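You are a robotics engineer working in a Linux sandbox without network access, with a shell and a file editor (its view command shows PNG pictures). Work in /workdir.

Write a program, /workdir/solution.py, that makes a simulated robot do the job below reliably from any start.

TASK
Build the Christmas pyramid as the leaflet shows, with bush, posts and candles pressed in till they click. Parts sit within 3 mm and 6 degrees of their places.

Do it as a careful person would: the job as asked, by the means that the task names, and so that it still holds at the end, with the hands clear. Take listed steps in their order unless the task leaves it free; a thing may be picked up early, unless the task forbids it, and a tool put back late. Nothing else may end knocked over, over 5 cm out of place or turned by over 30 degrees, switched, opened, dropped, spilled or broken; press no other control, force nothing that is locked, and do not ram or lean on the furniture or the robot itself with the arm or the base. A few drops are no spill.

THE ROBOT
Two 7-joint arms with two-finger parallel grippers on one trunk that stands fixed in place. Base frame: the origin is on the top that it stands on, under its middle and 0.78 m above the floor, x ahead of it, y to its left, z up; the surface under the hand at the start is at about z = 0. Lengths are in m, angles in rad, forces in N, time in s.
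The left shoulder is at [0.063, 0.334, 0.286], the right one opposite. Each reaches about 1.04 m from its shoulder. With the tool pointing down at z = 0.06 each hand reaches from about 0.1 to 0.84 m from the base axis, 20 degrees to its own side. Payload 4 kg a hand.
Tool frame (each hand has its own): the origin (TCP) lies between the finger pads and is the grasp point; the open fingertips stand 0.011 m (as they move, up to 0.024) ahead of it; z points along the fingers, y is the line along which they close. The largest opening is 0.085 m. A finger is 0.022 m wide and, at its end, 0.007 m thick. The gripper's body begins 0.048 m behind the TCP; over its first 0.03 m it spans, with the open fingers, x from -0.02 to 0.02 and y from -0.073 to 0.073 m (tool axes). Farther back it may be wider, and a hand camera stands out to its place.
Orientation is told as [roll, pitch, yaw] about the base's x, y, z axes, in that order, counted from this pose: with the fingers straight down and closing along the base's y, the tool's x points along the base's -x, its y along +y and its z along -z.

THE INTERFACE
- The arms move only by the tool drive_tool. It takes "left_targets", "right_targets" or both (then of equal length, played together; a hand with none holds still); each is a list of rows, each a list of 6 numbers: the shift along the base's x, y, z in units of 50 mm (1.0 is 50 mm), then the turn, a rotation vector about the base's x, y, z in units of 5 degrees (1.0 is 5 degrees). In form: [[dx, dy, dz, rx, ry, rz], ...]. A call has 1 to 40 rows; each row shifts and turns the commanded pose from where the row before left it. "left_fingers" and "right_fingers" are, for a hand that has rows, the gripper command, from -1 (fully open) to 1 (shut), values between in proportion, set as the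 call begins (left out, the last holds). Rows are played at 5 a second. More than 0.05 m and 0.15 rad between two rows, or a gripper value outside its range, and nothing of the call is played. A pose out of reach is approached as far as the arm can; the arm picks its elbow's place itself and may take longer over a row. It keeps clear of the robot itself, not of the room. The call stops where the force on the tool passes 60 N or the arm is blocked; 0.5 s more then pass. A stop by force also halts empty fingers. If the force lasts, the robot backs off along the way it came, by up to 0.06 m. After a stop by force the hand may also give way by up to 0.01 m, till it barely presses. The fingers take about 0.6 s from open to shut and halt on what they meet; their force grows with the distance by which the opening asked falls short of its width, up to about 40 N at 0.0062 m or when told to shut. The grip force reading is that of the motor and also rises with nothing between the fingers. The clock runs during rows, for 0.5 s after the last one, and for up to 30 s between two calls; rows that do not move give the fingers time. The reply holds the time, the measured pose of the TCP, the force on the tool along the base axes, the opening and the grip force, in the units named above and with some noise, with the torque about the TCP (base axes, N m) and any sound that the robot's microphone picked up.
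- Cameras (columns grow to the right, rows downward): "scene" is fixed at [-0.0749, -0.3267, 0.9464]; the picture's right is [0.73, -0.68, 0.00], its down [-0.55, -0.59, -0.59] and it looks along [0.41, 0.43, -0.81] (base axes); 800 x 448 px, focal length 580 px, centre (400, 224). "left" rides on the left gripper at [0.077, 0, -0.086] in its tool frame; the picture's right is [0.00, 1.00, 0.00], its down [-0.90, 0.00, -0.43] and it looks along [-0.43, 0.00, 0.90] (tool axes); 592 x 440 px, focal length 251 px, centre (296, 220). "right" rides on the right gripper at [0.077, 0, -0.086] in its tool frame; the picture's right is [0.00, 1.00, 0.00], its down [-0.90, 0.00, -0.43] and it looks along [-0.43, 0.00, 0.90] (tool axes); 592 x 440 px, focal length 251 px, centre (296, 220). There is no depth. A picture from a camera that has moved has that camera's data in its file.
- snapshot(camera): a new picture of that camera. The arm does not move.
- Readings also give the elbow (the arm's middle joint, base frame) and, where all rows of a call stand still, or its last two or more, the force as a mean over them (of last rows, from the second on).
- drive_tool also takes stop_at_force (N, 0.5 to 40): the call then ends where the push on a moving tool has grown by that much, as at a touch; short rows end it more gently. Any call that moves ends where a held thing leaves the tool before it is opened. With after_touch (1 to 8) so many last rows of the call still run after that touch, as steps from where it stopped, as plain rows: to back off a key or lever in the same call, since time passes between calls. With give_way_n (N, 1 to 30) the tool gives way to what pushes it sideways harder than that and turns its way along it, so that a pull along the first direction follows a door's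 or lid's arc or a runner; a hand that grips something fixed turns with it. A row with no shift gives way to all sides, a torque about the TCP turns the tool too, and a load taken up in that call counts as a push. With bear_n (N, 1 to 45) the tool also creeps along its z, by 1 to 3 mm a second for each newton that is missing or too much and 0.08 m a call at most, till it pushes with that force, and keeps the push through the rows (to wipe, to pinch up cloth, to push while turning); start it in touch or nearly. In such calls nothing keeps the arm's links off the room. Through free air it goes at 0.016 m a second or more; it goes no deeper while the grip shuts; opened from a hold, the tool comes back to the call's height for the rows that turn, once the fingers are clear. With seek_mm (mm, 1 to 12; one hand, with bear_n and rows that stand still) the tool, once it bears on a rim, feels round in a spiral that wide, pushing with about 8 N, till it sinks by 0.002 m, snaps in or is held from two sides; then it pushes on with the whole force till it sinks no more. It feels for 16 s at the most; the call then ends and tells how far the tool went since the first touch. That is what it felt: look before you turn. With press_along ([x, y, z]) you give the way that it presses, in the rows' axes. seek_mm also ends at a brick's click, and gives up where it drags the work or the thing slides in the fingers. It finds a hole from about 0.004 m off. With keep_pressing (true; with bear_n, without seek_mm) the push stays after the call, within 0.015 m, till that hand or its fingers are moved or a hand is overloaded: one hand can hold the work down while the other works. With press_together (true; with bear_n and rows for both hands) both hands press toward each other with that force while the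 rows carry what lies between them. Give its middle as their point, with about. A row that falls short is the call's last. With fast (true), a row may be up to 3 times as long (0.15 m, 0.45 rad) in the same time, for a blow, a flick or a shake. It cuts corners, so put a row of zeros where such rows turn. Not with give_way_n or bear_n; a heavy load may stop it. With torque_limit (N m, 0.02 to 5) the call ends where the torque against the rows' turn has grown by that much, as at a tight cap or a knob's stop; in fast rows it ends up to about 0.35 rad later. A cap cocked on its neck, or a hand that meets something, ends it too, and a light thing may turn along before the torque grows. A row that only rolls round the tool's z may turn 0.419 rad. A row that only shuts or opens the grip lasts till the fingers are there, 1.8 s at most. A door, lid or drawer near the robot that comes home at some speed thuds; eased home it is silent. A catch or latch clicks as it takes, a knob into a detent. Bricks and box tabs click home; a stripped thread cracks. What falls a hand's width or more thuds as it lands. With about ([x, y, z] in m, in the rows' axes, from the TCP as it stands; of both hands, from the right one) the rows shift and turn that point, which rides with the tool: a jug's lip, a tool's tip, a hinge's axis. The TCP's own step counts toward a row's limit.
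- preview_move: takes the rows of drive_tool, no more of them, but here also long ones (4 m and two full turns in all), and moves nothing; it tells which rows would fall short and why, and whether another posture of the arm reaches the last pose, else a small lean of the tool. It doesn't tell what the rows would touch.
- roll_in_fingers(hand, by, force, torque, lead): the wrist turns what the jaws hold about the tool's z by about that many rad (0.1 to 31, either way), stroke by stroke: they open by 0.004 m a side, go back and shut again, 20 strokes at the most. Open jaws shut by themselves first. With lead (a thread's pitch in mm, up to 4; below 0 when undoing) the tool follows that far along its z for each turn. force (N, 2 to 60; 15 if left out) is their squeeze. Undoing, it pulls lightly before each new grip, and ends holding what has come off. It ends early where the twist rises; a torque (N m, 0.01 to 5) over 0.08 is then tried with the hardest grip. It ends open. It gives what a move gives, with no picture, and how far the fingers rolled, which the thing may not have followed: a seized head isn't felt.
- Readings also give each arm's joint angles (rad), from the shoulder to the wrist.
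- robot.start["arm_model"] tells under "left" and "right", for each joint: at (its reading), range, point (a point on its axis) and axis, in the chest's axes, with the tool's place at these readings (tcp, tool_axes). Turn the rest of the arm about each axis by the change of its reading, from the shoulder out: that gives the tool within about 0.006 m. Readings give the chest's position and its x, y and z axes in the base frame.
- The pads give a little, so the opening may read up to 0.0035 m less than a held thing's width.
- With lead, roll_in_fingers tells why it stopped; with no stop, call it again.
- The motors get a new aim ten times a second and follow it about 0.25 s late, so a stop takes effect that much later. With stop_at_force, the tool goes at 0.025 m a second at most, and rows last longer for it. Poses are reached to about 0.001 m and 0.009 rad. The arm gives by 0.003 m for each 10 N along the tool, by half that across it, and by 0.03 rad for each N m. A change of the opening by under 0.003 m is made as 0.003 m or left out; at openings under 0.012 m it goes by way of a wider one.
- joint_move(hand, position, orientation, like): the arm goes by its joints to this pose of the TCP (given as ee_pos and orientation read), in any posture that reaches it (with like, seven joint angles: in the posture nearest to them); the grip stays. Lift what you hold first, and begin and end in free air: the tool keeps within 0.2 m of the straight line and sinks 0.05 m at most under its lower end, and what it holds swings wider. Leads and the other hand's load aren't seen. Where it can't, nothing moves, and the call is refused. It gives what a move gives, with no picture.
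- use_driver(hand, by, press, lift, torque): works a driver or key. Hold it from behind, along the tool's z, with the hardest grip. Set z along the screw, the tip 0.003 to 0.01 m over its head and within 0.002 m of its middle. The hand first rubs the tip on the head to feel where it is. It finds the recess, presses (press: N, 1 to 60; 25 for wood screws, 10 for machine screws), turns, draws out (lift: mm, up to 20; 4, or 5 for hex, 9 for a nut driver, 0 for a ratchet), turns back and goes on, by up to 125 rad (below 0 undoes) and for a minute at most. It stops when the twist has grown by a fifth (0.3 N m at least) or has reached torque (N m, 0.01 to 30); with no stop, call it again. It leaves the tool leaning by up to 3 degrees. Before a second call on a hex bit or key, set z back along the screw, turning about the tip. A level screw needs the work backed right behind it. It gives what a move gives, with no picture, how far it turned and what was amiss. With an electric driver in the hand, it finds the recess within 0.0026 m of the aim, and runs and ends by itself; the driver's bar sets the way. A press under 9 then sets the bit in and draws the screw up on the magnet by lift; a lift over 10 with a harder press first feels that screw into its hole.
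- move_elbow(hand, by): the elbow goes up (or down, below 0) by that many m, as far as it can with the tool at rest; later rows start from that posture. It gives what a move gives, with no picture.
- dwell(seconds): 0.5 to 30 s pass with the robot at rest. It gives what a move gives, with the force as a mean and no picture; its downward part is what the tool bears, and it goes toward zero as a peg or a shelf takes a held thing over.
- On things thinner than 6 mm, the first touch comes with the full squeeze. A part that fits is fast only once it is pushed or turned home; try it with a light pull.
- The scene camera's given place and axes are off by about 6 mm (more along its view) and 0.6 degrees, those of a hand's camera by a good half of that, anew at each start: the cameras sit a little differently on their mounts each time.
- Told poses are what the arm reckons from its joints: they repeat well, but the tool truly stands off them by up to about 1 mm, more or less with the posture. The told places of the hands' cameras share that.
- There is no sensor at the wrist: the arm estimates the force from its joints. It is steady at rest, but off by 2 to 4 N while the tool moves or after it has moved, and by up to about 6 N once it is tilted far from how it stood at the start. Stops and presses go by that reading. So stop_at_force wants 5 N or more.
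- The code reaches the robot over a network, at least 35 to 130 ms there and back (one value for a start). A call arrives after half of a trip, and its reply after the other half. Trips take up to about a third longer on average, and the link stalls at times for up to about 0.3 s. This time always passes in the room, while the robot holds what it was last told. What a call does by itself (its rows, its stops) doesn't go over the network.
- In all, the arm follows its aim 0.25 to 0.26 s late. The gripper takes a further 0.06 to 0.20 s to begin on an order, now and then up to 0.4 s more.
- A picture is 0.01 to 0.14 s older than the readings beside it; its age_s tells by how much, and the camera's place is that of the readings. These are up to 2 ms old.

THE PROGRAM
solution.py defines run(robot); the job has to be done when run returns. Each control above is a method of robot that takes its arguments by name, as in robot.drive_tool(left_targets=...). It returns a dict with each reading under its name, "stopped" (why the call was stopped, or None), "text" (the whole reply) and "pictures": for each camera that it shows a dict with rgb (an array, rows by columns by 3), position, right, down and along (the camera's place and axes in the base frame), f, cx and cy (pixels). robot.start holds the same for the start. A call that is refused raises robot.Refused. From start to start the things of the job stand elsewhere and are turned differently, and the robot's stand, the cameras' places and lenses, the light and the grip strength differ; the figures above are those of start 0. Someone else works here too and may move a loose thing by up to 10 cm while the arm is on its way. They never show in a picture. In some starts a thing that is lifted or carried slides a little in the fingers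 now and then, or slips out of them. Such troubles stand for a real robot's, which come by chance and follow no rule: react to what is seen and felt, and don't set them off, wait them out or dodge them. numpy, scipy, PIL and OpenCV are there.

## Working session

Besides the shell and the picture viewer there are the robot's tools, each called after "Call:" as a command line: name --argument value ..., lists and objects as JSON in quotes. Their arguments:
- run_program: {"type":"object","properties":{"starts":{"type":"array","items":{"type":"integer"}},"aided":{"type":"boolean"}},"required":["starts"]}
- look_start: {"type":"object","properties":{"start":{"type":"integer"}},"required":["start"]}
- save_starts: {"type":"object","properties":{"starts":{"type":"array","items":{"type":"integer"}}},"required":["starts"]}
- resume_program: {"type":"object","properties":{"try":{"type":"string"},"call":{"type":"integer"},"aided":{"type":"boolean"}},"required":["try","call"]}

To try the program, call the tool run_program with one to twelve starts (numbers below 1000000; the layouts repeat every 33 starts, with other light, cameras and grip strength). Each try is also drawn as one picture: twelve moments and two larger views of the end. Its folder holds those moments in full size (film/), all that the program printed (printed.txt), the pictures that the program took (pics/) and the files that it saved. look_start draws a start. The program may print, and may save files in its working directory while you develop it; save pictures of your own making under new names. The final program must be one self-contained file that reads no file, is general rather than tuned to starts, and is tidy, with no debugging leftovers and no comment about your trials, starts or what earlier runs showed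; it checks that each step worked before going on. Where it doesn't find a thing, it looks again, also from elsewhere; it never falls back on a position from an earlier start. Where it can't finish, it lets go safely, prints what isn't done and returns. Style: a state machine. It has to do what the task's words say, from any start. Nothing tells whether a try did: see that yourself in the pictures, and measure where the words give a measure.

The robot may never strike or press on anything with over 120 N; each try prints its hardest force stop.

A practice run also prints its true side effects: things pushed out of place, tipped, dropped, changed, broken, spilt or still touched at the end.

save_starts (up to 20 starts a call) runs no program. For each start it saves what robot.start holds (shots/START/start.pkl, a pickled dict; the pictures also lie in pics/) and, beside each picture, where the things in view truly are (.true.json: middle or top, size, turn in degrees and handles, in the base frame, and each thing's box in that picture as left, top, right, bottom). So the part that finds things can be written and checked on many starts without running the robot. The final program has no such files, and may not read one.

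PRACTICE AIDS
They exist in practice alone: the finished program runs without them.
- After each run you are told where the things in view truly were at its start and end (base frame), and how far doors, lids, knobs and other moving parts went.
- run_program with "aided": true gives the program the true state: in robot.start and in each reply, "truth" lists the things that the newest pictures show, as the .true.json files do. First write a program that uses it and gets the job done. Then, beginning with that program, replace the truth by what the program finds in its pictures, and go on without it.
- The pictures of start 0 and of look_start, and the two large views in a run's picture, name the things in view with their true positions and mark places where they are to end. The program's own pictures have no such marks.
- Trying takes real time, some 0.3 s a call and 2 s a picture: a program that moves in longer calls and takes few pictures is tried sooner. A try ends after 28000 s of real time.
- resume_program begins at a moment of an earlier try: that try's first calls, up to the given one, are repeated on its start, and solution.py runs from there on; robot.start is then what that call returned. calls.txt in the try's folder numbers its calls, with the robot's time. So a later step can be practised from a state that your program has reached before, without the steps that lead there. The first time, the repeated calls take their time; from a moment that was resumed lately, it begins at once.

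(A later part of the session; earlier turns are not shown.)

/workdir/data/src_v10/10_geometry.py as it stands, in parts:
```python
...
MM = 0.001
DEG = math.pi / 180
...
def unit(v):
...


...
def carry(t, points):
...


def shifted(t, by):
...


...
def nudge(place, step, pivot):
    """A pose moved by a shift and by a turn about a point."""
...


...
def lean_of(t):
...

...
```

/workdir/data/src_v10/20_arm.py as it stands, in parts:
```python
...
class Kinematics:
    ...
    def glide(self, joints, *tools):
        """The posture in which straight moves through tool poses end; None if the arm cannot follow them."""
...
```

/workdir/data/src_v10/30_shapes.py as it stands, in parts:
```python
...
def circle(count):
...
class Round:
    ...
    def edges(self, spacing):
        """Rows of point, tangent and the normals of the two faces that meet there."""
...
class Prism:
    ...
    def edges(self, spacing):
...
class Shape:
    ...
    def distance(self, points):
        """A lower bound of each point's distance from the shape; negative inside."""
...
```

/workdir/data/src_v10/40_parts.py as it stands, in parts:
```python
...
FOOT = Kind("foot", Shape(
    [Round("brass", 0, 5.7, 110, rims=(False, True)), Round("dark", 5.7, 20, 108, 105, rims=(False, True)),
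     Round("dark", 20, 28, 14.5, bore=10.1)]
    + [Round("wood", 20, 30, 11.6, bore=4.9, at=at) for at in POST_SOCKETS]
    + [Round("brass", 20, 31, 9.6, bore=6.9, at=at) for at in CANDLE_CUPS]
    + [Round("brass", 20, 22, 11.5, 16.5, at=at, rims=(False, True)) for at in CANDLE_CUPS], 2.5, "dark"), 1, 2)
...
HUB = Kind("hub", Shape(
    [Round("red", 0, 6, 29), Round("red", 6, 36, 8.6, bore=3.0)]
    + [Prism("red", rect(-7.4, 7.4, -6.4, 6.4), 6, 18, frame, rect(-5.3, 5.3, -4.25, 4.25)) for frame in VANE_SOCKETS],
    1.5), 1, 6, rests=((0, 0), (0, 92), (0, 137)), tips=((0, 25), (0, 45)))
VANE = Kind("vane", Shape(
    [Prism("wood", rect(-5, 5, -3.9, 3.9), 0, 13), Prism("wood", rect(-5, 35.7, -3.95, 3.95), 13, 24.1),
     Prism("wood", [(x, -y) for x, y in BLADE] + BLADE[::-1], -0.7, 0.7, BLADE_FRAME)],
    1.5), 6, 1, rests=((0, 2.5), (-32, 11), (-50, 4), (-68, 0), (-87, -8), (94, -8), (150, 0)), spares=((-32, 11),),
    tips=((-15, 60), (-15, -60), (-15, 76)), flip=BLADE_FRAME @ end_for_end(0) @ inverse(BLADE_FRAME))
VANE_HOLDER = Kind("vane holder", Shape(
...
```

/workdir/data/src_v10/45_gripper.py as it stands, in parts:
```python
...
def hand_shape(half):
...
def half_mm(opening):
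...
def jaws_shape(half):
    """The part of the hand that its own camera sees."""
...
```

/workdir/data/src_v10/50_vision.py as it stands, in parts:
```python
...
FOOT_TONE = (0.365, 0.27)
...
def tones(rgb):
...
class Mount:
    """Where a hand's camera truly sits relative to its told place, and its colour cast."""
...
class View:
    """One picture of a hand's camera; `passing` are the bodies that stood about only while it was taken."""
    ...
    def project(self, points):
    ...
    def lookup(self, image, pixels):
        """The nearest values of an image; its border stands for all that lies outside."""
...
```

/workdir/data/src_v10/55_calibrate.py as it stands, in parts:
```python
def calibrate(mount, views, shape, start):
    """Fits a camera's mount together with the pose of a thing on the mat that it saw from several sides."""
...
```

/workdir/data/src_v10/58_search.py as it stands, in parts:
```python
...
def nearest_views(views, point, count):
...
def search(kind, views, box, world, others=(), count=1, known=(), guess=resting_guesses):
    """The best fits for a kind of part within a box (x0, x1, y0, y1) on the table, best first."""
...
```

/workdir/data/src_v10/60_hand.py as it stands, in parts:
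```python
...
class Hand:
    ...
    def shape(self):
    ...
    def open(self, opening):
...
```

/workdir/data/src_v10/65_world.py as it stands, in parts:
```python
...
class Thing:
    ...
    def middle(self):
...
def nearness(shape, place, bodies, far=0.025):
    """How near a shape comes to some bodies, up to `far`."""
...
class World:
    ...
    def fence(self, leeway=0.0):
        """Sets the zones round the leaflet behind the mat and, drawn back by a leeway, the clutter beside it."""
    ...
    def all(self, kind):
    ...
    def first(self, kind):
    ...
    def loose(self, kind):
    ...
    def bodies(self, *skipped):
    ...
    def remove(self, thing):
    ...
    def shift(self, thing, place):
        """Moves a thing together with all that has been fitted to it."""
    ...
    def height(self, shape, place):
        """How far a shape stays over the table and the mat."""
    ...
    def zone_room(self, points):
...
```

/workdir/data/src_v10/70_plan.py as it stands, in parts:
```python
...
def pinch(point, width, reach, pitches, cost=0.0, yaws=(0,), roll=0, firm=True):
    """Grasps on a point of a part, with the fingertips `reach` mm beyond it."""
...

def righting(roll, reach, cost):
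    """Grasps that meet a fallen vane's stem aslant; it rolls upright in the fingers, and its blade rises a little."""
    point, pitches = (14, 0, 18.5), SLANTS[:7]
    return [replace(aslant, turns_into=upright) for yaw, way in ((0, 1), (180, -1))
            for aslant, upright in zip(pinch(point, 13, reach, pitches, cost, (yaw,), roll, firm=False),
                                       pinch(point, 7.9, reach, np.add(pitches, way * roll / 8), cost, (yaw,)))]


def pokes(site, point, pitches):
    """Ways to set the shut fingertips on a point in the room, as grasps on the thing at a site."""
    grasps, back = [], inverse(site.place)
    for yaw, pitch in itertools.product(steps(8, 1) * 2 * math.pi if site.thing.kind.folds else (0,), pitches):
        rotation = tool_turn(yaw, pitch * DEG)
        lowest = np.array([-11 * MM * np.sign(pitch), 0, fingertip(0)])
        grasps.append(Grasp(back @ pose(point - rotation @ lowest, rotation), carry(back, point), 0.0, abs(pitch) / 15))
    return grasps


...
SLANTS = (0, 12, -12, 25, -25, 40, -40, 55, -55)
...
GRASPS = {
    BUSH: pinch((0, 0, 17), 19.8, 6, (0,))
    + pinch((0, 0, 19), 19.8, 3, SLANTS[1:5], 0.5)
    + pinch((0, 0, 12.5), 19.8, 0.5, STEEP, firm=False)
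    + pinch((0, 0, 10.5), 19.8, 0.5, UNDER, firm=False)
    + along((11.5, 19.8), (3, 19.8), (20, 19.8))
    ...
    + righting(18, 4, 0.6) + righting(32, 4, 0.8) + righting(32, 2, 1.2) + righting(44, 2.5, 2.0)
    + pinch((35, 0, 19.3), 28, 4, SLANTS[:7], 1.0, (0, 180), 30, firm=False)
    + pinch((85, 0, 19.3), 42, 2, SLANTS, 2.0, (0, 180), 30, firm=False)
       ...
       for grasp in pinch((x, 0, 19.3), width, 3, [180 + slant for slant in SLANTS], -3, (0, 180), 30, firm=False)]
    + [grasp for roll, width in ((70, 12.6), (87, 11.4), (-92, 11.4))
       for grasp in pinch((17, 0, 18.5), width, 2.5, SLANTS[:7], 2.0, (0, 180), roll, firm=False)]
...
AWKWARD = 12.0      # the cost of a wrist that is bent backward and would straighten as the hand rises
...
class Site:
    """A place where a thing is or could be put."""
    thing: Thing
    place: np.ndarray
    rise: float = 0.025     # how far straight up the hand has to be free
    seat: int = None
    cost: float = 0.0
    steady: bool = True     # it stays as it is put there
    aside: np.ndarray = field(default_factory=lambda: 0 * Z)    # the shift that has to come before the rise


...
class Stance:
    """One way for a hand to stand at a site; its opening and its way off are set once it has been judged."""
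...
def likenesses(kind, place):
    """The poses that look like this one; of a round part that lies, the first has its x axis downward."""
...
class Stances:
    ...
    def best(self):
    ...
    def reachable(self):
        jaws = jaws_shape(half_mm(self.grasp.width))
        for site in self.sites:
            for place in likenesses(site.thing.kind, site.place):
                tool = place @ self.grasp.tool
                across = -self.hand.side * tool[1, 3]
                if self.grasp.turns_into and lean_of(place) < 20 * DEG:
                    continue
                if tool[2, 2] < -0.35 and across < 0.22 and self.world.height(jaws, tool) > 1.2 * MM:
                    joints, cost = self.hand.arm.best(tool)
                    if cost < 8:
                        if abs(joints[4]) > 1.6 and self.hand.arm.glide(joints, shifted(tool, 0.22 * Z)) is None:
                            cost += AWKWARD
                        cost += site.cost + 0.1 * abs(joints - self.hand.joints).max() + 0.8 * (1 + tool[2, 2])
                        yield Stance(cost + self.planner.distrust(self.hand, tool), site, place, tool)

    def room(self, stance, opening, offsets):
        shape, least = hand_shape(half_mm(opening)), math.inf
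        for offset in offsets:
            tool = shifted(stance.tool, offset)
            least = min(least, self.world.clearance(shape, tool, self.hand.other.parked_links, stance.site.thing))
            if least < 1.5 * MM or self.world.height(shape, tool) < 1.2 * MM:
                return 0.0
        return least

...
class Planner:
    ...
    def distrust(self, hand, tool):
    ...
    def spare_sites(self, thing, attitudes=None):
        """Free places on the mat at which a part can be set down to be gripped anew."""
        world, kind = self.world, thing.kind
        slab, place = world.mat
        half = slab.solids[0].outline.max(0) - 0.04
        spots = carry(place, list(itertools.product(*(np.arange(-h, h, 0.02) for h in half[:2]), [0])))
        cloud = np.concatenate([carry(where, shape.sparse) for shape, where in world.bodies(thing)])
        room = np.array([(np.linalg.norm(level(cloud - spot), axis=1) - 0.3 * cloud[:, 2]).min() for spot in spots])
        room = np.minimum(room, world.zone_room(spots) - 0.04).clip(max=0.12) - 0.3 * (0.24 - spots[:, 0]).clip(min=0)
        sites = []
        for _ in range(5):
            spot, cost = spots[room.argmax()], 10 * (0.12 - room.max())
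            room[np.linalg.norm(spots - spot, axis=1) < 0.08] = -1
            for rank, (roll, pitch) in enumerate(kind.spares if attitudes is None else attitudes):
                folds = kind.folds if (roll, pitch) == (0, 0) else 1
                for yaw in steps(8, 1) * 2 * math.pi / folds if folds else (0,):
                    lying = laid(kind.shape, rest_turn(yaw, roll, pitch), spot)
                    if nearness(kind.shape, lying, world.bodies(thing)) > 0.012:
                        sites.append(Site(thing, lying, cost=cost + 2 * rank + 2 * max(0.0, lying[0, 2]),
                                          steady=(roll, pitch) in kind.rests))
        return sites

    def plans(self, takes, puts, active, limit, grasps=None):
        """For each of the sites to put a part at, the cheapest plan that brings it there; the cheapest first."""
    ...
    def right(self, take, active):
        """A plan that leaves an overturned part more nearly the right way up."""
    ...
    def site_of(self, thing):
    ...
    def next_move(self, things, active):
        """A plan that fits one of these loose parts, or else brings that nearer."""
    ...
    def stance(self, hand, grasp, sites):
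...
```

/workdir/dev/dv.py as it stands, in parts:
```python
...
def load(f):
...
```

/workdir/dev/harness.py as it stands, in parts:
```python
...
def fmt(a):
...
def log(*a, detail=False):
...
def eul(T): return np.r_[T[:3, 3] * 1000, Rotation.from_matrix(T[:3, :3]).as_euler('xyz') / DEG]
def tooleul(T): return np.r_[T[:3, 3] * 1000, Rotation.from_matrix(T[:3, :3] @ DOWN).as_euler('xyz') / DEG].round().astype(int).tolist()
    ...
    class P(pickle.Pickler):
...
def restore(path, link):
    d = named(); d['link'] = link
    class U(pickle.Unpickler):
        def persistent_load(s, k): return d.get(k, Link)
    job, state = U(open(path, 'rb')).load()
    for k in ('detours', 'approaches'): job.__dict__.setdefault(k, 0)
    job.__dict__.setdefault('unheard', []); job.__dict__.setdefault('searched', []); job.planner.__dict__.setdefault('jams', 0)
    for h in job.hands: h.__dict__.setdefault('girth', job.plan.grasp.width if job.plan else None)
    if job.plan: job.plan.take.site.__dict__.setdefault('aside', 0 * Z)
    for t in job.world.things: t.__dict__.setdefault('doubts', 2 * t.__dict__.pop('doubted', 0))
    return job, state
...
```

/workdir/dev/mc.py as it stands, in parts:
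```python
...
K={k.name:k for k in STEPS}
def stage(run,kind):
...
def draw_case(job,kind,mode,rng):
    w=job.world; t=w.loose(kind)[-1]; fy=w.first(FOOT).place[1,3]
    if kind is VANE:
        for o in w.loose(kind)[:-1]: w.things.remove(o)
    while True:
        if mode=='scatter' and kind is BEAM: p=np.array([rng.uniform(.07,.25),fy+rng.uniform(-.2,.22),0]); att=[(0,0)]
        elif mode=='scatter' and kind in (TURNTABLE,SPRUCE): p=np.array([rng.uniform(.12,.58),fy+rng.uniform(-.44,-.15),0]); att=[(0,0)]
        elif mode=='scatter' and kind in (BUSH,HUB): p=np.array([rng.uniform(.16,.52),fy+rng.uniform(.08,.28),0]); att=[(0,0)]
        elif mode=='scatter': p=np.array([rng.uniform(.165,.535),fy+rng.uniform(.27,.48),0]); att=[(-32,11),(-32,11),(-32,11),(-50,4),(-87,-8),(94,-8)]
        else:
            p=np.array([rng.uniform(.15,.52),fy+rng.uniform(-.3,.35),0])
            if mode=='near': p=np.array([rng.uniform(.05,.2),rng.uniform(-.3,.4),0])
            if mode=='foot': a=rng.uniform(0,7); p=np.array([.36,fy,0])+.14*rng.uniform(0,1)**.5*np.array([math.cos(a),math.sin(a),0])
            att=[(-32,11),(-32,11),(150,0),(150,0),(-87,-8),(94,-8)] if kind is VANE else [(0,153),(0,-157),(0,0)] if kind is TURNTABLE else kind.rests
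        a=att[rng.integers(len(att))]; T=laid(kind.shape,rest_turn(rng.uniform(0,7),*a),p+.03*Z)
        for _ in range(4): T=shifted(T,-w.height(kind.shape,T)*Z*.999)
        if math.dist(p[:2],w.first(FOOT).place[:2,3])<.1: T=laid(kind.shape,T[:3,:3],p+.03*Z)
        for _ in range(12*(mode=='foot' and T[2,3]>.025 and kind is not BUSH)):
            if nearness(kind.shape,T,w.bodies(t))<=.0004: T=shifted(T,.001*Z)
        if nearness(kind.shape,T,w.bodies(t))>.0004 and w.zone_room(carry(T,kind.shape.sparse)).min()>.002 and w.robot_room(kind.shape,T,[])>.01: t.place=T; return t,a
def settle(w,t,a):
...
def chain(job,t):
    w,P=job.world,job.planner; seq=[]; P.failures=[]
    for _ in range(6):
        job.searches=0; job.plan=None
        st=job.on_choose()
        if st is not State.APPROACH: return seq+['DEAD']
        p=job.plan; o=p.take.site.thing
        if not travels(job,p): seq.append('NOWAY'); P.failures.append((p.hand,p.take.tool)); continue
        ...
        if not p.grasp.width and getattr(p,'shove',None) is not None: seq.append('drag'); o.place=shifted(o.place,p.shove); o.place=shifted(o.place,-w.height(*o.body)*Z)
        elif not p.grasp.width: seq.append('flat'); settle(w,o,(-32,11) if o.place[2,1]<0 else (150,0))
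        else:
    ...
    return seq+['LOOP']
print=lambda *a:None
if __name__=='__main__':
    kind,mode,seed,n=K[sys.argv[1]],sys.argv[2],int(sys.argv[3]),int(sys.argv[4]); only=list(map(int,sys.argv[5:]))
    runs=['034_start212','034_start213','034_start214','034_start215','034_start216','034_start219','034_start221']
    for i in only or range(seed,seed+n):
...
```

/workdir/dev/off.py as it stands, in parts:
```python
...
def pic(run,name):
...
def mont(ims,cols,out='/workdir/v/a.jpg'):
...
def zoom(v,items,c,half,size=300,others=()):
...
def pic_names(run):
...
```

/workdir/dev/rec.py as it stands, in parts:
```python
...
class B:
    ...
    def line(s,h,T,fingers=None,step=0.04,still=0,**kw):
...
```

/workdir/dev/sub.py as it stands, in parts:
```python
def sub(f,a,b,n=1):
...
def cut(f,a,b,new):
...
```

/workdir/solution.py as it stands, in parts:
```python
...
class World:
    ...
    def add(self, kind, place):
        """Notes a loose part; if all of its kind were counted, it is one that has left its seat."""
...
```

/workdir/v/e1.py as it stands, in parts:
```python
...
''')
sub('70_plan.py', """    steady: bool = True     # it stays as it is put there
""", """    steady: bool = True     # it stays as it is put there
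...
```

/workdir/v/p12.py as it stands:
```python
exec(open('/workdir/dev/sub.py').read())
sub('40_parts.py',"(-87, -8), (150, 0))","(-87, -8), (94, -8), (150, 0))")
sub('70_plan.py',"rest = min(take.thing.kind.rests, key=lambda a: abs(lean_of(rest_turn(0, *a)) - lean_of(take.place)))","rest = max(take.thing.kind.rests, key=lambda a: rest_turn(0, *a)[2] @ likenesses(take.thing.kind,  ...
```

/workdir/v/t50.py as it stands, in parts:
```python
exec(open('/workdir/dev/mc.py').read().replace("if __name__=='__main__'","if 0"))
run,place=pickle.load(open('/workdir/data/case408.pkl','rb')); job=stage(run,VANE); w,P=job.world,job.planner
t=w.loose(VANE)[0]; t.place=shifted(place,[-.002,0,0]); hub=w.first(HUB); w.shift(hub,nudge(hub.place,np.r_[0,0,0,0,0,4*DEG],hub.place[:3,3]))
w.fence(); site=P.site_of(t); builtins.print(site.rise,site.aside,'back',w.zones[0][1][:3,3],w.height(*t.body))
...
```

```bash
cd /workdir && sed -i 's/t.place=shifted(place,\[-.002,0,0\])/t.place=laid(VANE.shape,rest_turn(-155*DEG,150,0),np.array([.465,.066,.009]))/; s/>-.004/>-.02/' v/t50.py && python3 v/t50.py
```

```text
0.025 [0. 0. 0.] back [ 0.51 -0.08  0.  ] 0.0
[35, 10, 1, 150, 0, 180] 0.028 [22.6  3.7  9.6  0.  -1. ] [True, True]
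[31, 10, 2, 149, -10, -174] 0.028 [25.   1.5  0.5  0.  -1. ] [False, False]
[39, 10, 2, 149, 10, 174] 0.028 [ 5.   1.5 10.5  0.1 -1. ] [False, False]
[26, 9, 3, 148, -21, -167] 0.028 [ 25.   -0.7 -11.8   0.   -0.9] [False, False]
[44, 9, 3, 148, 21, 167] 0.028 [-10.4  -0.7  12.    0.2  -0.9] [False, False]
[35, 10, 1, -150, 0, 0] 0.028 [25.   3.7 -2.9  0.  -1. ] [False, False]
[39, 10, 2, -149, -10, -6] 0.028 [25.   1.5 10.5  0.1 -1. ] [False, False]
[31, 10, 2, -149, 10, 6] 0.028 [ 25.    1.5 -12.4   0.   -1. ] [False, False]
[44, 9, 3, -148, -21, -13] 0.028 [ 2.9 -0.7 12.   0.2 -0.9] [False, False]
[60, 10, 2, 150, 0, 180] 0.036000000000000004 [ 4.   3.9 30.4  0.  -1. ] [False, False]
[56, 10, 3, 149, -10, -174] 0.036000000000000004 [16.6  1.7 19.9  0.  -1. ] [False, False]
[64, 10, 3, 149, 10, 174] 0.036000000000000004 [-14.1   1.7  30.2   0.1  -1. ] [False, False]
[52, 9, 4, 148, -21, -167] 0.036000000000000004 [23.6 -0.5 -2.1  0.  -0.9] [False, False]
[68, 9, 4, 148, 21, 167] 0.036000000000000004 [-17.1  -0.5  30.5   0.1  -0.9] [False, False]
[60, 10, 2, -150, 0, 0] 0.036000000000000004 [24.4  3.9 16.4  0.  -1. ] [True, True]
[64, 10, 3, -149, -10, -6] 0.036000000000000004 [18.1  1.7 30.2  0.1 -1. ] [False, False]
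[56, 10, 3, -149, 10, 6] 0.036000000000000004 [25.   1.7 -9.9  0.  -1. ] [False, False]
[68, 9, 4, -148, -21, -13] 0.036000000000000004 [-16.2  -0.5  30.5   0.1  -0.9] [False, False]
[85, 9, 3, 150, 0, 180] 0.042 [-5.   4.1 51.8  0.  -1. ] [False, False]
[81, 9, 3, 149, -10, -174] 0.042 [ 4.3  1.9 39.4  0.  -1. ] [False, False]
[89, 9, 3, 149, 10, 174] 0.042 [-17.2   1.9  51.6   0.1  -1. ] [False, False]
[77, 9, 4, 148, -21, -167] 0.042 [ 7.4 -0.3 17.5  0.  -0.9] [False, False]
[93, 9, 4, 148, 21, 167] 0.042 [-20.   -0.3  52.    0.1  -0.9] [False, False]
[73, 7, 7, 143, -34, -157] 0.042 [ 10.5  -2.5 -14.8   0.1  -0.8] [False, False]
[85, 9, 3, -150, 0, 0] 0.042 [ 9.   4.1 35.7  0.  -1. ] [True, True]
[89, 9, 3, -149, -10, -6] 0.042 [-3.   1.9 51.6  0.1 -1. ] [False, False]
[81, 9, 3, -149, 10, 6] 0.042 [ 7.7  1.9  8.8  0.  -1. ] [False, False]
[93, 9, 4, -148, -21, -13] 0.042 [-20.   -0.3  52.    0.1  -0.9] [False, False]
[77, 9, 4, -148, 21, 13] 0.042 [  7.4  -0.3 -16.9   0.   -0.9] [False, False]
[17, 22, 18, -92, 0, 0] 0.0114 [25.  -8.4  4.5  0.4 -0.5] [False, False]
[22, 21, 18, -92, 0, -12] 0.0114 [19.9 -9.6  5.1  0.5 -0.5] [False, False]
[12, 21, 18, -92, 0, 12] 0.0114 [25.  -8.4  4.4  0.3 -0.5] [False, False]
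[26, 20, 18, -92, -1, -25] 0.0114 [12.1 -9.6  6.3  0.1 -0.5] [False, False]
[8, 20, 18, -92, 1, 25] 0.0114 [25.  -9.6  4.7  0.2 -0.5] [False, False]
[31, 17, 18, -92, -1, -40] 0.0114 [12.1 -9.8  8.2  0.2 -0.4] [False, False]
[3, 17, 18, -92, 1, 40] 0.0114 [25.  -9.1 -3.8  0.1 -0.4] [False, False]
[17, 22, 18, 92, 0, -180] 0.0114 [25.  -8.4  4.5  0.4 -0.5] [False, False]
[12, 21, 18, 92, 0, -168] 0.0114 [25.  -8.4  4.4  0.3 -0.5] [False, False]
[22, 21, 18, 92, 0, 168] 0.0114 [19.9 -9.6  5.1  0.5 -0.5] [False, False]
[8, 20, 18, 92, -1, -155] 0.0114 [25.  -9.6  4.7  0.2 -0.5] [False, False]
[26, 20, 18, 92, 1, 155] 0.0114 [12.1 -9.6  6.3  0.1 -0.5] [False, False]
[3, 17, 18, 92, -1, -140] 0.0114 [25.  -9.1 -3.8  0.1 -0.4] [False, False]
[31, 17, 18, 92, 1, 140] 0.0114 [ 8.4 -9.8  8.2  0.2 -0.4] [False, False]
[0, 22, 0, -90, 90, 0] 0.01 [ 22.   -5.8 -10.5   0.4  -0.5] [False, False]
[0, 21, -8, 180, 70, -90] 0.01 [25.  14.3 -8.3  0.4 -0.8] [False, False]
[0, 22, 0, -90, -90, 0] 0.01 [ 25.   12.4 -10.5   1.   -0.5] [False, False]
[0, 21, -8, -180, -70, 90] 0.01 [25.  14.3 -8.3  0.5 -0.8] [False, False]
['move', 'tip', 'fit']<sys>:0: UserWarning: Gimbal lock detected. Setting third angle to zero since it is not possible to uniquely determine all angles.
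```

```bash
cd /workdir && cat > v/t49.py <<'E'
# rebuild 408's end state from a similar run and the try's pictures
exec(open('/workdir/dev/mc.py').read().replace("if __name__=='__main__'","if 0"))
import warnings; warnings.simplefilter('ignore')
job=stage('034_start213',VANE); w=job.world; P=job.planner; hub=w.first(HUB); w.shift(hub,nudge(hub.place,np.r_[0,0,0,0,0,4*DEG],hub.place[:3,3]))
R='036_start408'; names=pic_names(R); ks=sorted(names); M={'left':Mount(),'right':Mount()}
def view(k,o): return View(pic(R,names[k]),M[names[k].split('_')[1]],o)
for h,sl in (('left',ks[5:12]),('right',ks[17:24])):
    assert all(h in names[k] for k in sl),[names[k] for k in sl]
    vs=[view(k,.085) for k in sl]; F=calibrate(M[h],vs,FOOT.shape,w.first(FOOT).place)
    spots = carry(F, 0.04 * circle(40) + 0.02 * Z); colours = np.concatenate([v.lookup(v.rgb, v.project(spots)) for v in vs]); M[h].cast[:2] = np.median(tones(colours), 0)[:2] - FOOT_TONE
t=w.loose(VANE)[0]; w.remove(t); ims=[]
builtins.print([(k,names[k][-1]) for k in ks[-45:]])
for a,b in ((-45,-35),(-35,-25),(-25,-14),(-14,-10),(-10,None)):
    V=[view(k,.02) for k in ks[a:b]]
    f=search(VANE,V,(.4,.55,0,.15),w,w.bodies())[0]; c=carry(f.place,VANE.shape.middle)
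    w.things.append(Thing(VANE,f.place)); t=w.things[-1]
    builtins.print(round(f.score,2),eul(f.place),w.height(*t.body)); pickle.dump(('034_start213',f.place),open('/workdir/data/case408_%d.pkl'%-a,'wb'))
    builtins.print(P.next_move([t],job.hand) is not None); w.remove(t)
    ims+=[zoom(v,[(VANE.shape,f.place)],c,.07) for v in nearest_views(V,c,2)]
mont(ims,4)
E
python3 v/t49.py
```

```text
[(682, 't'), (683, 't'), (687, 't'), (689, 't'), (699, 't'), (701, 't'), (703, 't'), (705, 't'), (708, 't'), (710, 't'), (719, 't'), (722, 't'), (724, 't'), (734, 't'), (735, 't'), (739, 't'), (741, 't'), (743, 't'), (745, 't'), (747, 't'), (749, 't'), (751, 't'), (753, 't'), (755, 't'), (757, 't'), (759, 't'), (761, 't'), (763, 't'), (765, 't'), (767, 't'), (769, 't'), (771, 't'), (773, 't'), (775, 't'), (777, 't'), (779, 't'), (781, 't'), (783, 't'), (785, 't'), (787, 't'), (790, 't'), (793, 't'), (795, 't'), (797, 't'), (799, 't')]
0.76 [ 511.74   75.59   31.17  139.41    1.62 -155.67] 0.0002946928824132493
False
0.73 [ 511.91   75.64   30.84  138.83    1.73 -155.62] -0.0001307956349063076
False
0.75 [ 512.4    75.29   28.87  136.05    0.54 -155.28] -0.0006509965349693093
False
0.75 [ 511.79   75.38   30.41  138.74    1.72 -155.63] -0.0005550611560636749
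False
0.69 [ 511.54   75.85   30.62  140.      1.74 -155.39] -0.0004603642095483071
False
```

View /workdir/v/a.jpg

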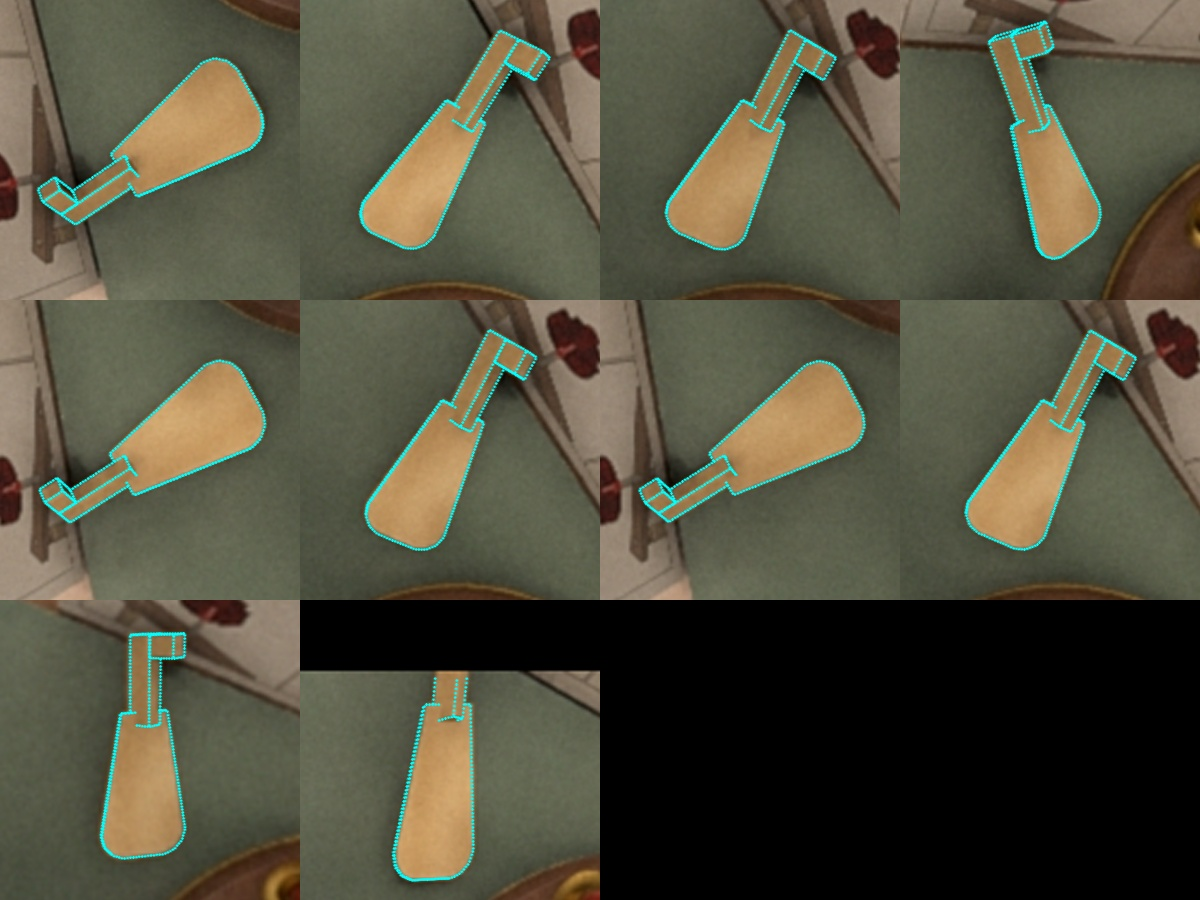

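```bash
cd /workdir && python3 - <<'E'
import glob,re
out=[]
for f in sorted(glob.glob('runs/0[23]*/log.txt')):
    L=open(f).read().split('\n'); armed=False
    for l in L:
        if 'FAILED' in l and 'vane slipped' in l: armed=True
        if armed and ' found vane (' in l:
            m=re.search(r'found vane \(([0-9.]+)[^)]*\) \(\(([^)]*)\)',l)
            if m and float(m[1])>.45: out.append(f.split('/')[1][:3]+':'+f.split('start')[1][:-8]+' '+m[2]); armed=False
print('; '.join(out))
E
```

```text
020:18 358 343 2 -25 4 -116; 020:18 436 266 13 -85 -7 -147; 020:24 468 150 29 133 0 -119; 020:4 419 51 12 -55 2 -67; 020:6 382 140 12 -85 -8 1; 020:6 500 -31 26 129 -1 -83; 020:9 293 358 1 -30 4 -159; 020:9 446 136 67 159 23 125; 022:39 303 260 10 -30 3 155; 023:76 371 321 9 -31 9 16; 023:79 423 0 31 150 -3 -55; 025:56 393 530 2 -32 9 156; 025:56 392 528 1 -32 9 155; 032:206 441 313 11 -32 10 125; 035:302 346 350 11 -33 9 16; 035:304 296 292 30 136 -4 -87; 035:304 511 -14 12 -85 -8 75; 035:307 207 388 33 166 -1 3; 035:310 257 534 1 -35 9 129
```

```bash
cd /workdir && grep -h 'grasped' runs/034_*/log.txt | awk '{print $5, $3}' | sort -n | awk '{k=$1; n[k]++; if(!(k in lo)||$2<lo[k])lo[k]=$2; if($2>hi[k])hi[k]=$2} END{for(k in n)print k,n[k],lo[k],hi[k]}' | sort -n | tr '\n' ';'; cat > /tmp/e6.py <<'E'
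exec(open('/workdir/dev/sub.py').read())
f='70_plan.py'
cut(f,'def righting(','def pokes(','''def righting(roll, reach, cost, over=False):
    """Grasps that meet a fallen vane's stem aslant; it rolls square in the fingers, and its blade rises a little."""
    point, pitches, square = (17.5 if over else 14, 0, 18.5), SLANTS[:7], 180 * over
    return [replace(aslant, turns_into=held) for yaw, way in ((0, 1), (180, -1)) for aslant, held in zip(
        pinch(point, 13, reach, pitches, cost, (yaw,), square + roll, firm=False),
        pinch(point, 7.9, reach, np.add(pitches, way * roll / 8), cost, (yaw,), square, firm=not over))]


def by_blade(*tilts):
    """Grasps on the edges of a vane's blade, which may stand tilted between the fingers or be upside down."""
    return [grasp for (x, width), tilt in itertools.product(((35, 28), (60, 36), (85, 42)), tilts)
            for grasp in pinch((x, 0, 19.3), width, 2 + width / 2 * abs(math.sin(tilt * DEG)), SLANTS,
                               1.5 + x / 100 + 8 * abs(math.sin(tilt * DEG)), (0, 180), 30 + tilt, firm=False)]


''')
cut(f,'''    + pinch((35, 0, 19.3), 28, 4''','''    + [grasp for roll, width in ((70''','''    + righting(16, 4, 2.0, True) + righting(32, 4, 2.0, True) + righting(46, 3, 2.5, True)
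    + by_blade(0, 180, 169, 191, 200)
''')
s=open('/workdir/dev/mc.py').read()
s=s.replace("att=[(-32,11),(-32,11),(150,0),(150,0),(-87,-8),(94,-8)] if","att=[(-32,11),(-32,11),(-30,4),(rng.uniform(129,145),0),(rng.uniform(129,166),0),(-87,-8)] if")
s=s.replace("if mode=='near':","if mode=='leaf': p=np.array([rng.uniform(.43,.51),fy+rng.uniform(-.05,.22),0])\n            if mode=='near':")
s=s.replace("kind.shape.sparse)).min()>.002","kind.shape.sparse)).min()>-.002")
open('/workdir/dev/mc.py','w').write(s)
E
cp solution.py /tmp/old_dev.py; python3 /tmp/e6.py; ./build.sh dev; cat dev/mcs.sh; sed -i "s/run,place=pickle.load(open('\/workdir\/data\/case408.pkl/run,place=pickle.load(open('\/workdir\/data\/case408_45.pkl/; s/t.place=laid(VANE.shape,rest_turn(-155\*DEG,150,0),np.array(\[.465,.066,.009\]))/t.place=place/; s/>-.02/>0/" v/t50.py; python3 v/t50.py 2>&1 | cut -c1-150
```

```text
7.60 12 7.90 8.10;7.90 51 7.90 8.30;13.00 10 7.90 10.40;13.60 40 13.60 14.10;16.00 20 16.00 16.50;17.20 11 0.00 16.80;19.80 12 19.20 20.10;20.00 13 19.80 20.10;22.40 30 21.60 22.90;26.00 10 25.90 26.10;2926 solution.py
#!/bin/bash
# mcs.sh kind mode n
(python3 dev/mc.py $1 $2 0 $(($3/2)) > v/mc_a.txt 2>v/mc_err.txt &  python3 dev/mc.py $1 $2 $(($3/2)) $(($3/2)) > v/mc_b.txt 2>>v/mc_err.txt; wait); cat v/mc_[ab].txt > v/mc_$1_$2.txt
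echo "$1 $2: $(awk '{s=""; for(i=10;i<NF;i++) s=s" "$i; c[s]++} END{for(k in c) print c[k],k}' v/mc_$1_$2.txt | sort -rn | tr '\n' ';')"; grep -hE "DEAD|LOOP" v/mc_$1_$2.txt | head -${4:-8}; grep -i error v/mc_err.txt | head -3
0.025 [0. 0. 0.] back [ 0.51 -0.08  0.  ] 0.0002946928824132493
[22, 15, 4, -133, -8, -9] 0.013000000000000001 [25.   0.7  1.   0.  -1. ] [False, False]
[22, 15, 4, 133, 8, 171] 0.013000000000000001 [14.9  0.7  1.   0.  -1. ] [False, False]
[35, 11, 1, 150, 0, -180] 0.028 [18.   0.3 10.2  0.  -1. ] [False, False]
[35, 12, 5, -139, 0, 0] 0.028 [25.   1.9  0.3  0.  -1. ] [False, False]
[35, 12, 5, 139, 0, -180] 0.028 [18.4  1.9 10.   0.  -1. ] [True, True]
[31, 12, 5, 138, -9, -172] 0.028 [25.   0.3  3.4  0.  -1. ] [False, False]
[60, 11, 6, -139, 0, 0] 0.036000000000000004 [24.5  0.7 19.   0.  -1. ] [False, False]
[60, 11, 6, 139, 0, -180] 0.036000000000000004 [ 2.9  0.7 31.1  0.  -1. ] [False, False]
['DEAD']
```

```bash
cd /workdir && cat > v/t51.py <<'E'
exec(open('/workdir/dev/off.py').read())
from scipy.spatial import ConvexHull,Delaunay
sh=VANE.shape; P=np.concatenate([sh.edges[:,0],sh.skin])
g=np.stack(np.mgrid[-6:101:.7,-22:22:.5,-1:33:.25],-1).reshape(-1,3)*MM; g=np.concatenate([c[sh.distance(c)<0] for c in np.array_split(g,40)]); com=g.mean(0); builtins.print(com*1000)
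H=ConvexHull(P); seen=[]
for eq in H.equations:
    n=eq[:3]
    if any(n@m>.999 for m in seen): continue
    on=P[abs(P@n+eq[3])<.15*MM]; u=unit(np.cross(n,[.3,.5,.8])); v=np.cross(n,u)
    try: h=ConvexHull(np.c_[on@u,on@v]); m=-(h.equations@np.r_[com@u,com@v,1]).max()
    except Exception: continue
    if m>-.3*MM:
        seen.append(n); up=-n; builtins.print('roll %.0f pitch %.0f margin %.1f h %.1f'%(math.atan2(up[1],up[2])/DEG,-math.asin(up[0])/DEG,m/MM,-(com@n+eq[3])/MM))
E
python3 v/t51.py
```

```text
[36.13 -0.   17.39]
roll 164 pitch -0 margin 1.6 h 7.5
roll 141 pitch 2 margin -0.0 h 7.7
roll 135 pitch -0 margin 1.7 h 7.5
roll 152 pitch 5 margin 0.2 h 7.7
roll -34 pitch 10 margin 0.5 h 10.9
roll -50 pitch 5 margin -0.0 h 11.3
roll -63 pitch 0 margin 0.8 h 11.3
roll 148 pitch 5 margin 0.1 h 7.7
roll 146 pitch 4 margin 0.1 h 7.7
roll 159 pitch 2 margin 0.6 h 7.7
roll -87 pitch -8 margin 4.4 h 10.5
roll -30 pitch 11 margin 1.3 h 10.9
roll 180 pitch -90 margin 3.9 h 41.1
```

```bash
cd /workdir && cat > /tmp/e7.py <<'E'
exec(open('/workdir/dev/sub.py').read())
f='70_plan.py'
sub(f,'''    + righting(16, 4, 2.0, True) + righting(32, 4, 2.0, True) + righting(46, 3, 2.5, True)
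    + by_blade(0, 180, 169, 191, 200)
''','''    + [grasp for roll, reach in itertools.product((17, 31, 44), (4, 1))
       for grasp in righting(roll, reach, 2.5 - reach / 4, over=True)]
    + by_blade(0, 180, 169, 191)
''')
sub(f,'width, 2 + width / 2 * abs(math.sin(tilt * DEG)), SLANTS,','width, 2.5 + width / 3 * abs(math.sin(tilt * DEG)), SLANTS,')
sub('40_parts.py','''(94, -8), (150, 0)), spares=((-32, 11),),
    tips=((-15, 60), (-15, -60), (-15, 76)), flip''','''(94, -8), (137, 0), (162, 0)),
    spares=((-32, 11),), tips=((-15, 60), (-15, -60), (-15, 76)),
    flip''')
s=open('/workdir/dev/mc.py').read()
s=s.replace("(rng.uniform(129,145),0),(rng.uniform(129,166),0)","(rng.uniform(131,141),0),(rng.choice([135,150,164,164]),0)").replace("else (150,0))","else (136,0))")
open('/workdir/dev/mc.py','w').write(s)
E
python3 /tmp/e7.py; ./build.sh dev;  python3 v/t50.py 2>&1 | cut -c1-150; export OMP_NUM_THREADS=1 OPENBLAS_NUM_THREADS=1; time timeout 500 dev/mcs.sh vane leaf 40 20
```

```text
2928 solution.py
0.025 [0. 0. 0.] back [ 0.51 -0.08  0.  ] 0.0002946928824132493
[22, 14, 4, -135, -9, -8] 0.013000000000000001 [25.   0.3  0.   0.  -1. ] [False, False]
[22, 14, 4, 135, 9, 172] 0.013000000000000001 [13.8  0.3  0.   0.  -1. ] [False, False]
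[22, 16, 2, -135, -9, -8] 0.013000000000000001 [25.   3.2  2.1  0.  -1. ] [False, False]
[27, 15, 3, -133, -18, -18] 0.013000000000000001 [16.7  1.   3.8  0.2 -0.9] [False, False]
[18, 16, 2, 136, 0, 180] 0.013000000000000001 [25.   5.5  0.8  0.  -1. ] [False, False]
[22, 16, 2, 135, 9, 172] 0.013000000000000001 [14.6  3.2  2.1  0.  -1. ] [False, False]
[35, 13, 5, -139, 0, 0] 0.028 [25.   2.3  0.5  0.  -1. ] [False, False]
[39, 12, 5, -138, -9, -8] 0.028 [25.   0.2 10.6  0.1 -1. ] [False, False]
[35, 13, 5, 139, 0, -180] 0.028 [18.6  2.3 10.   0.  -1. ] [True, True]
[31, 12, 5, 138, -9, -172] 0.028 [25.   0.7  3.6  0.  -1. ] [False, False]
[39, 12, 5, 138, 9, 172] 0.028 [ 3.8  0.2 10.6  0.1 -1. ] [False, False]
[60, 12, 6, -139, 0, 0] 0.036000000000000004 [24.7  1.3 19.3  0.  -1. ] [False, False]
[60, 12, 6, 139, 0, -180] 0.036000000000000004 [ 2.9  1.3 31.1  0.  -1. ] [False, False]
[85, 11, 7, -139, 0, 0] 0.042 [ 8.   0.4 38.2  0.  -1. ] [False, False]
['DEAD']
vane leaf: 21  fit;7  DEAD;4  flat fit;3  move tip fit;1  tip fit;1  move flat fit;1  flat NOWAY fit;1  flat NOWAY NOWAY NOWAY NOWAY NOWAY LOOP;1  NOWAY NOWAY NOWAY NOWAY NOWAY NOWAY LOOP;
4 [477, -4, 30, 140, 0, 107] fy -0.08 DEAD 27s
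7 [387, 65, 32, -30, 4, 8] fy 0.12 DEAD 112s
9 [469, 214, 33, 164, 0, 112] fy 0.12 NOWAY NOWAY NOWAY NOWAY NOWAY NOWAY LOOP 17s
11 [486, -77, 29, 136, 0, 110] fy -0.08 DEAD 19s
19 [397, -85, 34, -32, 11, -12] fy -0.08 DEAD 103s
21 [494, 74, 14, -87, -8, 84] fy 0.12 DEAD 14s
27 [492, 192, 11, -30, 4, -100] fy 0.12 DEAD 115s
30 [480, 203, 14, -87, -8, 131] fy 0.12 flat NOWAY NOWAY NOWAY NOWAY NOWAY LOOP 18s
31 [406, -62, 35, -87, -8, 0] fy -0.08 DEAD 78s
real	5m13.389s
user	9m25.378s
sys	0m0.333s
```

```bash
cd /workdir && cat > v/t52.py <<'E'
exec(open('/workdir/dev/mc.py').read().replace("if __name__=='__main__'","if 0"))
import warnings; warnings.simplefilter('ignore')
run,place=pickle.load(open('/workdir/data/case408_45.pkl','rb')); job=stage(run,VANE); w,P=job.world,job.planner
t=w.loose(VANE)[0]; t.place=place; hub=w.first(HUB); w.shift(hub,nudge(hub.place,np.r_[0,0,0,0,0,4*DEG],hub.place[:3,3]))
w.fence(); site=P.site_of(t); sites=P.spare_sites(t,[(137,0)]); builtins.print(len(sites))
for p in itertools.islice(P.plans([site],sites,job.hand,40),10): builtins.print(round(p.grasp.cost,1),round(p.take.cost,1),round(p.put.cost,1),fmt(eul(p.put.place)),bool(P.right(p.put.site,p.hand)))
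for g in GRASPS[VANE]:
    if P.stance(job.hands[0],g,[site]): builtins.print(tooleul(g.tool),g.cost,w.height(jaws_shape(half_mm(g.width)),sites[0].place@g.tool))
E
python3 v/t52.py
```

```text
38
[35, 13, 5, 139, 0, -180] 3.376471963012358 0.0011757759529082666
```

```bash
cd /workdir && cat > /tmp/e8.py <<'E'
exec(open('/workdir/dev/sub.py').read())
f='70_plan.py'
sub(f,'''    steady: bool = True     # it stays as it is put there
''','''    steady: bool = True     # it stays as it is put there
    drop: float = 0.0       # how far over its place it may be let go
''')
cut(f,'''                tool = place @ self.grasp.tool
''','''    def room(self, stance''','''                tool = place @ self.grasp.tool
                if tool[2, 2] > -0.35 or -self.hand.side * tool[1, 3] > 0.22:
                    continue
                if self.grasp.turns_into and lean_of(place) < 20 * DEG:
                    continue
                height = self.world.height(jaws, tool)
                if height + site.drop < 1.2 * MM:
                    continue
                tool = shifted(tool, np.clip(3 * MM - height, 0, site.drop) * Z)
                joints, cost = self.hand.arm.best(tool)
                if cost < 8:
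                    if abs(joints[4]) > 1.6 and self.hand.arm.glide(joints, shifted(tool, 0.22 * Z)) is None:
                        cost += AWKWARD
                    cost += site.cost + 0.1 * abs(joints - self.hand.joints).max() + 0.8 * (1 + tool[2, 2])
                    cost += self.planner.distrust(self.hand, tool) + 300 * np.clip(1.2 * MM - height, 0, None)
                    yield Stance(cost, site, place, tool)

''')
sub(f,'''steady=(roll, pitch) in kind.rests))''','''steady=(roll, pitch) in kind.rests, drop=5 * MM))''')
E
python3 /tmp/e8.py; ./build.sh dev; sed -i "s/if job.plan: job.plan.take.site.__dict__.setdefault('aside', 0 \* Z)/if job.plan: job.plan.take.site.__dict__.setdefault('aside', 0 * Z)/" dev/harness.py; python3 v/t52.py
cat > v/t53.py <<'E'
# kind mode i... : why an MC case is dead (take side margins), drawn from above
exec(open('/workdir/dev/mc.py').read().replace("if __name__=='__main__'","if 0"))
import warnings; warnings.simplefilter('ignore')
runs=['034_start212','034_start213','034_start214','034_start215','034_start216','034_start219','034_start221']
kind,mode=K[sys.argv[1]],sys.argv[2]; ims=[]
for i in map(int,sys.argv[3:]):
    job=stage(runs[i%7],kind); t,a=draw_case(job,kind,mode,np.random.default_rng(i)); w,P=job.world,job.planner; w.fence(); site=P.site_of(t)
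    rows=[]
    for g in GRASPS[kind]:
        for place in likenesses(kind,t.place):
            tool=place@g.tool
            if tool[2,2]>-.35: continue
            sh=hand_shape(half_mm(g.width+.006)); ht=w.height(sh,tool)
            if ht<.0012: continue
            r=(nearness(sh,tool,w.bodies(t)),w.zone_room(carry(tool,sh.sparse)).min(),min(x.arm.best(tool)[1] for x in job.hands))
            if r[2]<8: rows.append((min(r[:2]),g,tool,r))
    rows.sort(key=lambda r:-r[0]); ok=[g for m,g,_,_ in rows if m>.0015 and any(P.stance(h,g,[site]) for h in job.hands)]
    builtins.print(i,eul(t.place).round(),'rise %.3f'%site.rise,(site.aside*1000).round(),'static ok',sum(r[0]>.0015 for r in rows),'valid',len(ok),[(round(m*1000),tooleul(tool)[3:]) for m,g,tool,r in rows[:2]])
    im=np.full((300,300,3),255,np.uint8); c=w.first(FOOT).middle+[.05,0,0]
    def px(P): return np.c_[150-(P[:,1]-c[1])*800,150-(P[:,0]-c[0])*800].astype(int)
    for o in w.things:
        Q=carry(o.place,o.kind.shape.edges[:,0]); col=(255,0,0) if o is t else (0,160,0) if o.middle[2]>.15 else (90,90,90)
        for q in px(Q): cv2.circle(im,tuple(q),0,col)
    y=px(w.zones[0][1][:3,3][None])[0,1]; cv2.line(im,(0,y),(300,y),(0,0,255)); cv2.putText(im,str(i),(3,15),0,.5,(0,0,0)); ims.append(im)
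mont(ims,4)
E
python3 v/t53.py vane leaf 4 7 9 11 19 21 27 31
```

```text
2934 solution.py
38
3.4 0.3 0.4 [493.0 282.0 29.3 137.0 0.0 -112.5] False
3.4 0.3 0.4 [456.7 290.0 29.3 137.0 0.0 -67.5] True
3.4 0.3 0.5 [513.1 250.7 29.3 137.0 0.0 -157.5] False
3.4 0.3 0.5 [425.3 269.9 29.3 137.0 0.0 -22.5] True
3.4 0.3 1.1 [417.4 233.6 29.3 137.0 0.0 22.5] False
3.4 0.3 1.1 [313.1 150.7 29.3 137.0 0.0 -157.5] False
3.4 0.3 1.2 [293.0 182.0 29.3 137.0 0.0 -112.5] True
3.4 0.3 1.5 [505.2 214.3 29.3 137.0 0.0 157.5] False
3.4 0.3 1.5 [256.7 190.0 29.3 137.0 0.0 -67.5] True
3.4 0.5 0.8 [225.3 169.9 29.3 137.0 0.0 -22.5] False
[35, 13, 5, 139, 0, -180] 3.376471963012358 0.0011757759529082666
4 [477.  -4.  30. 140.   0. 107.] rise 0.025 [0. 0. 0.] static ok 6 valid 0 [(8, [-1, 0, -73]), (4, [4, 12, 108])]
7 [387.  65.  32. -30.   4.   8.] rise 0.025 [ -0. -85.   3.] static ok 0 valid 0 [(-2, [57, 4, 8]), (-2, [-57, -4, -172])]
9 [469. 214.  33. 164.   0. 112.] rise 0.025 [0. 0. 0.] static ok 6 valid 1 [(19, [22, -43, -83]), (19, [-27, 52, 91])]
11 [486. -77.  29. 136.   0. 110.] rise 0.025 [10.  0.  8.] static ok 0 valid 0 [(-9, [0, -12, -70]), (-11, [0, 25, 110])]
19 [397. -85.  34. -32.  11. -12.] rise 0.025 [ 20. -35.   3.] static ok 0 valid 0 [(-6, [58, 18, -2]), (-6, [-58, -18, 178])]
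21 [494.  74.  14. -87.  -8.  84.] rise 0.025 [20.  0.  8.] static ok 0 valid 0 [(-4, [0, -8, 84]), (-8, [0, -20, 84])]
27 [ 492.  192.   11.  -30.    4. -100.] rise 0.025 [ 17. -10.   8.] static ok 0 valid 0 [(1, [42, -15, -117]), (-4, [-19, -43, 92])]
31 [406. -62.  35. -87.  -8.  -0.] rise 0.025 [20.  0.  8.] static ok 5 valid 0 [(6, [-59, -14, 10]), (5, [-57, -8, 0])]
```

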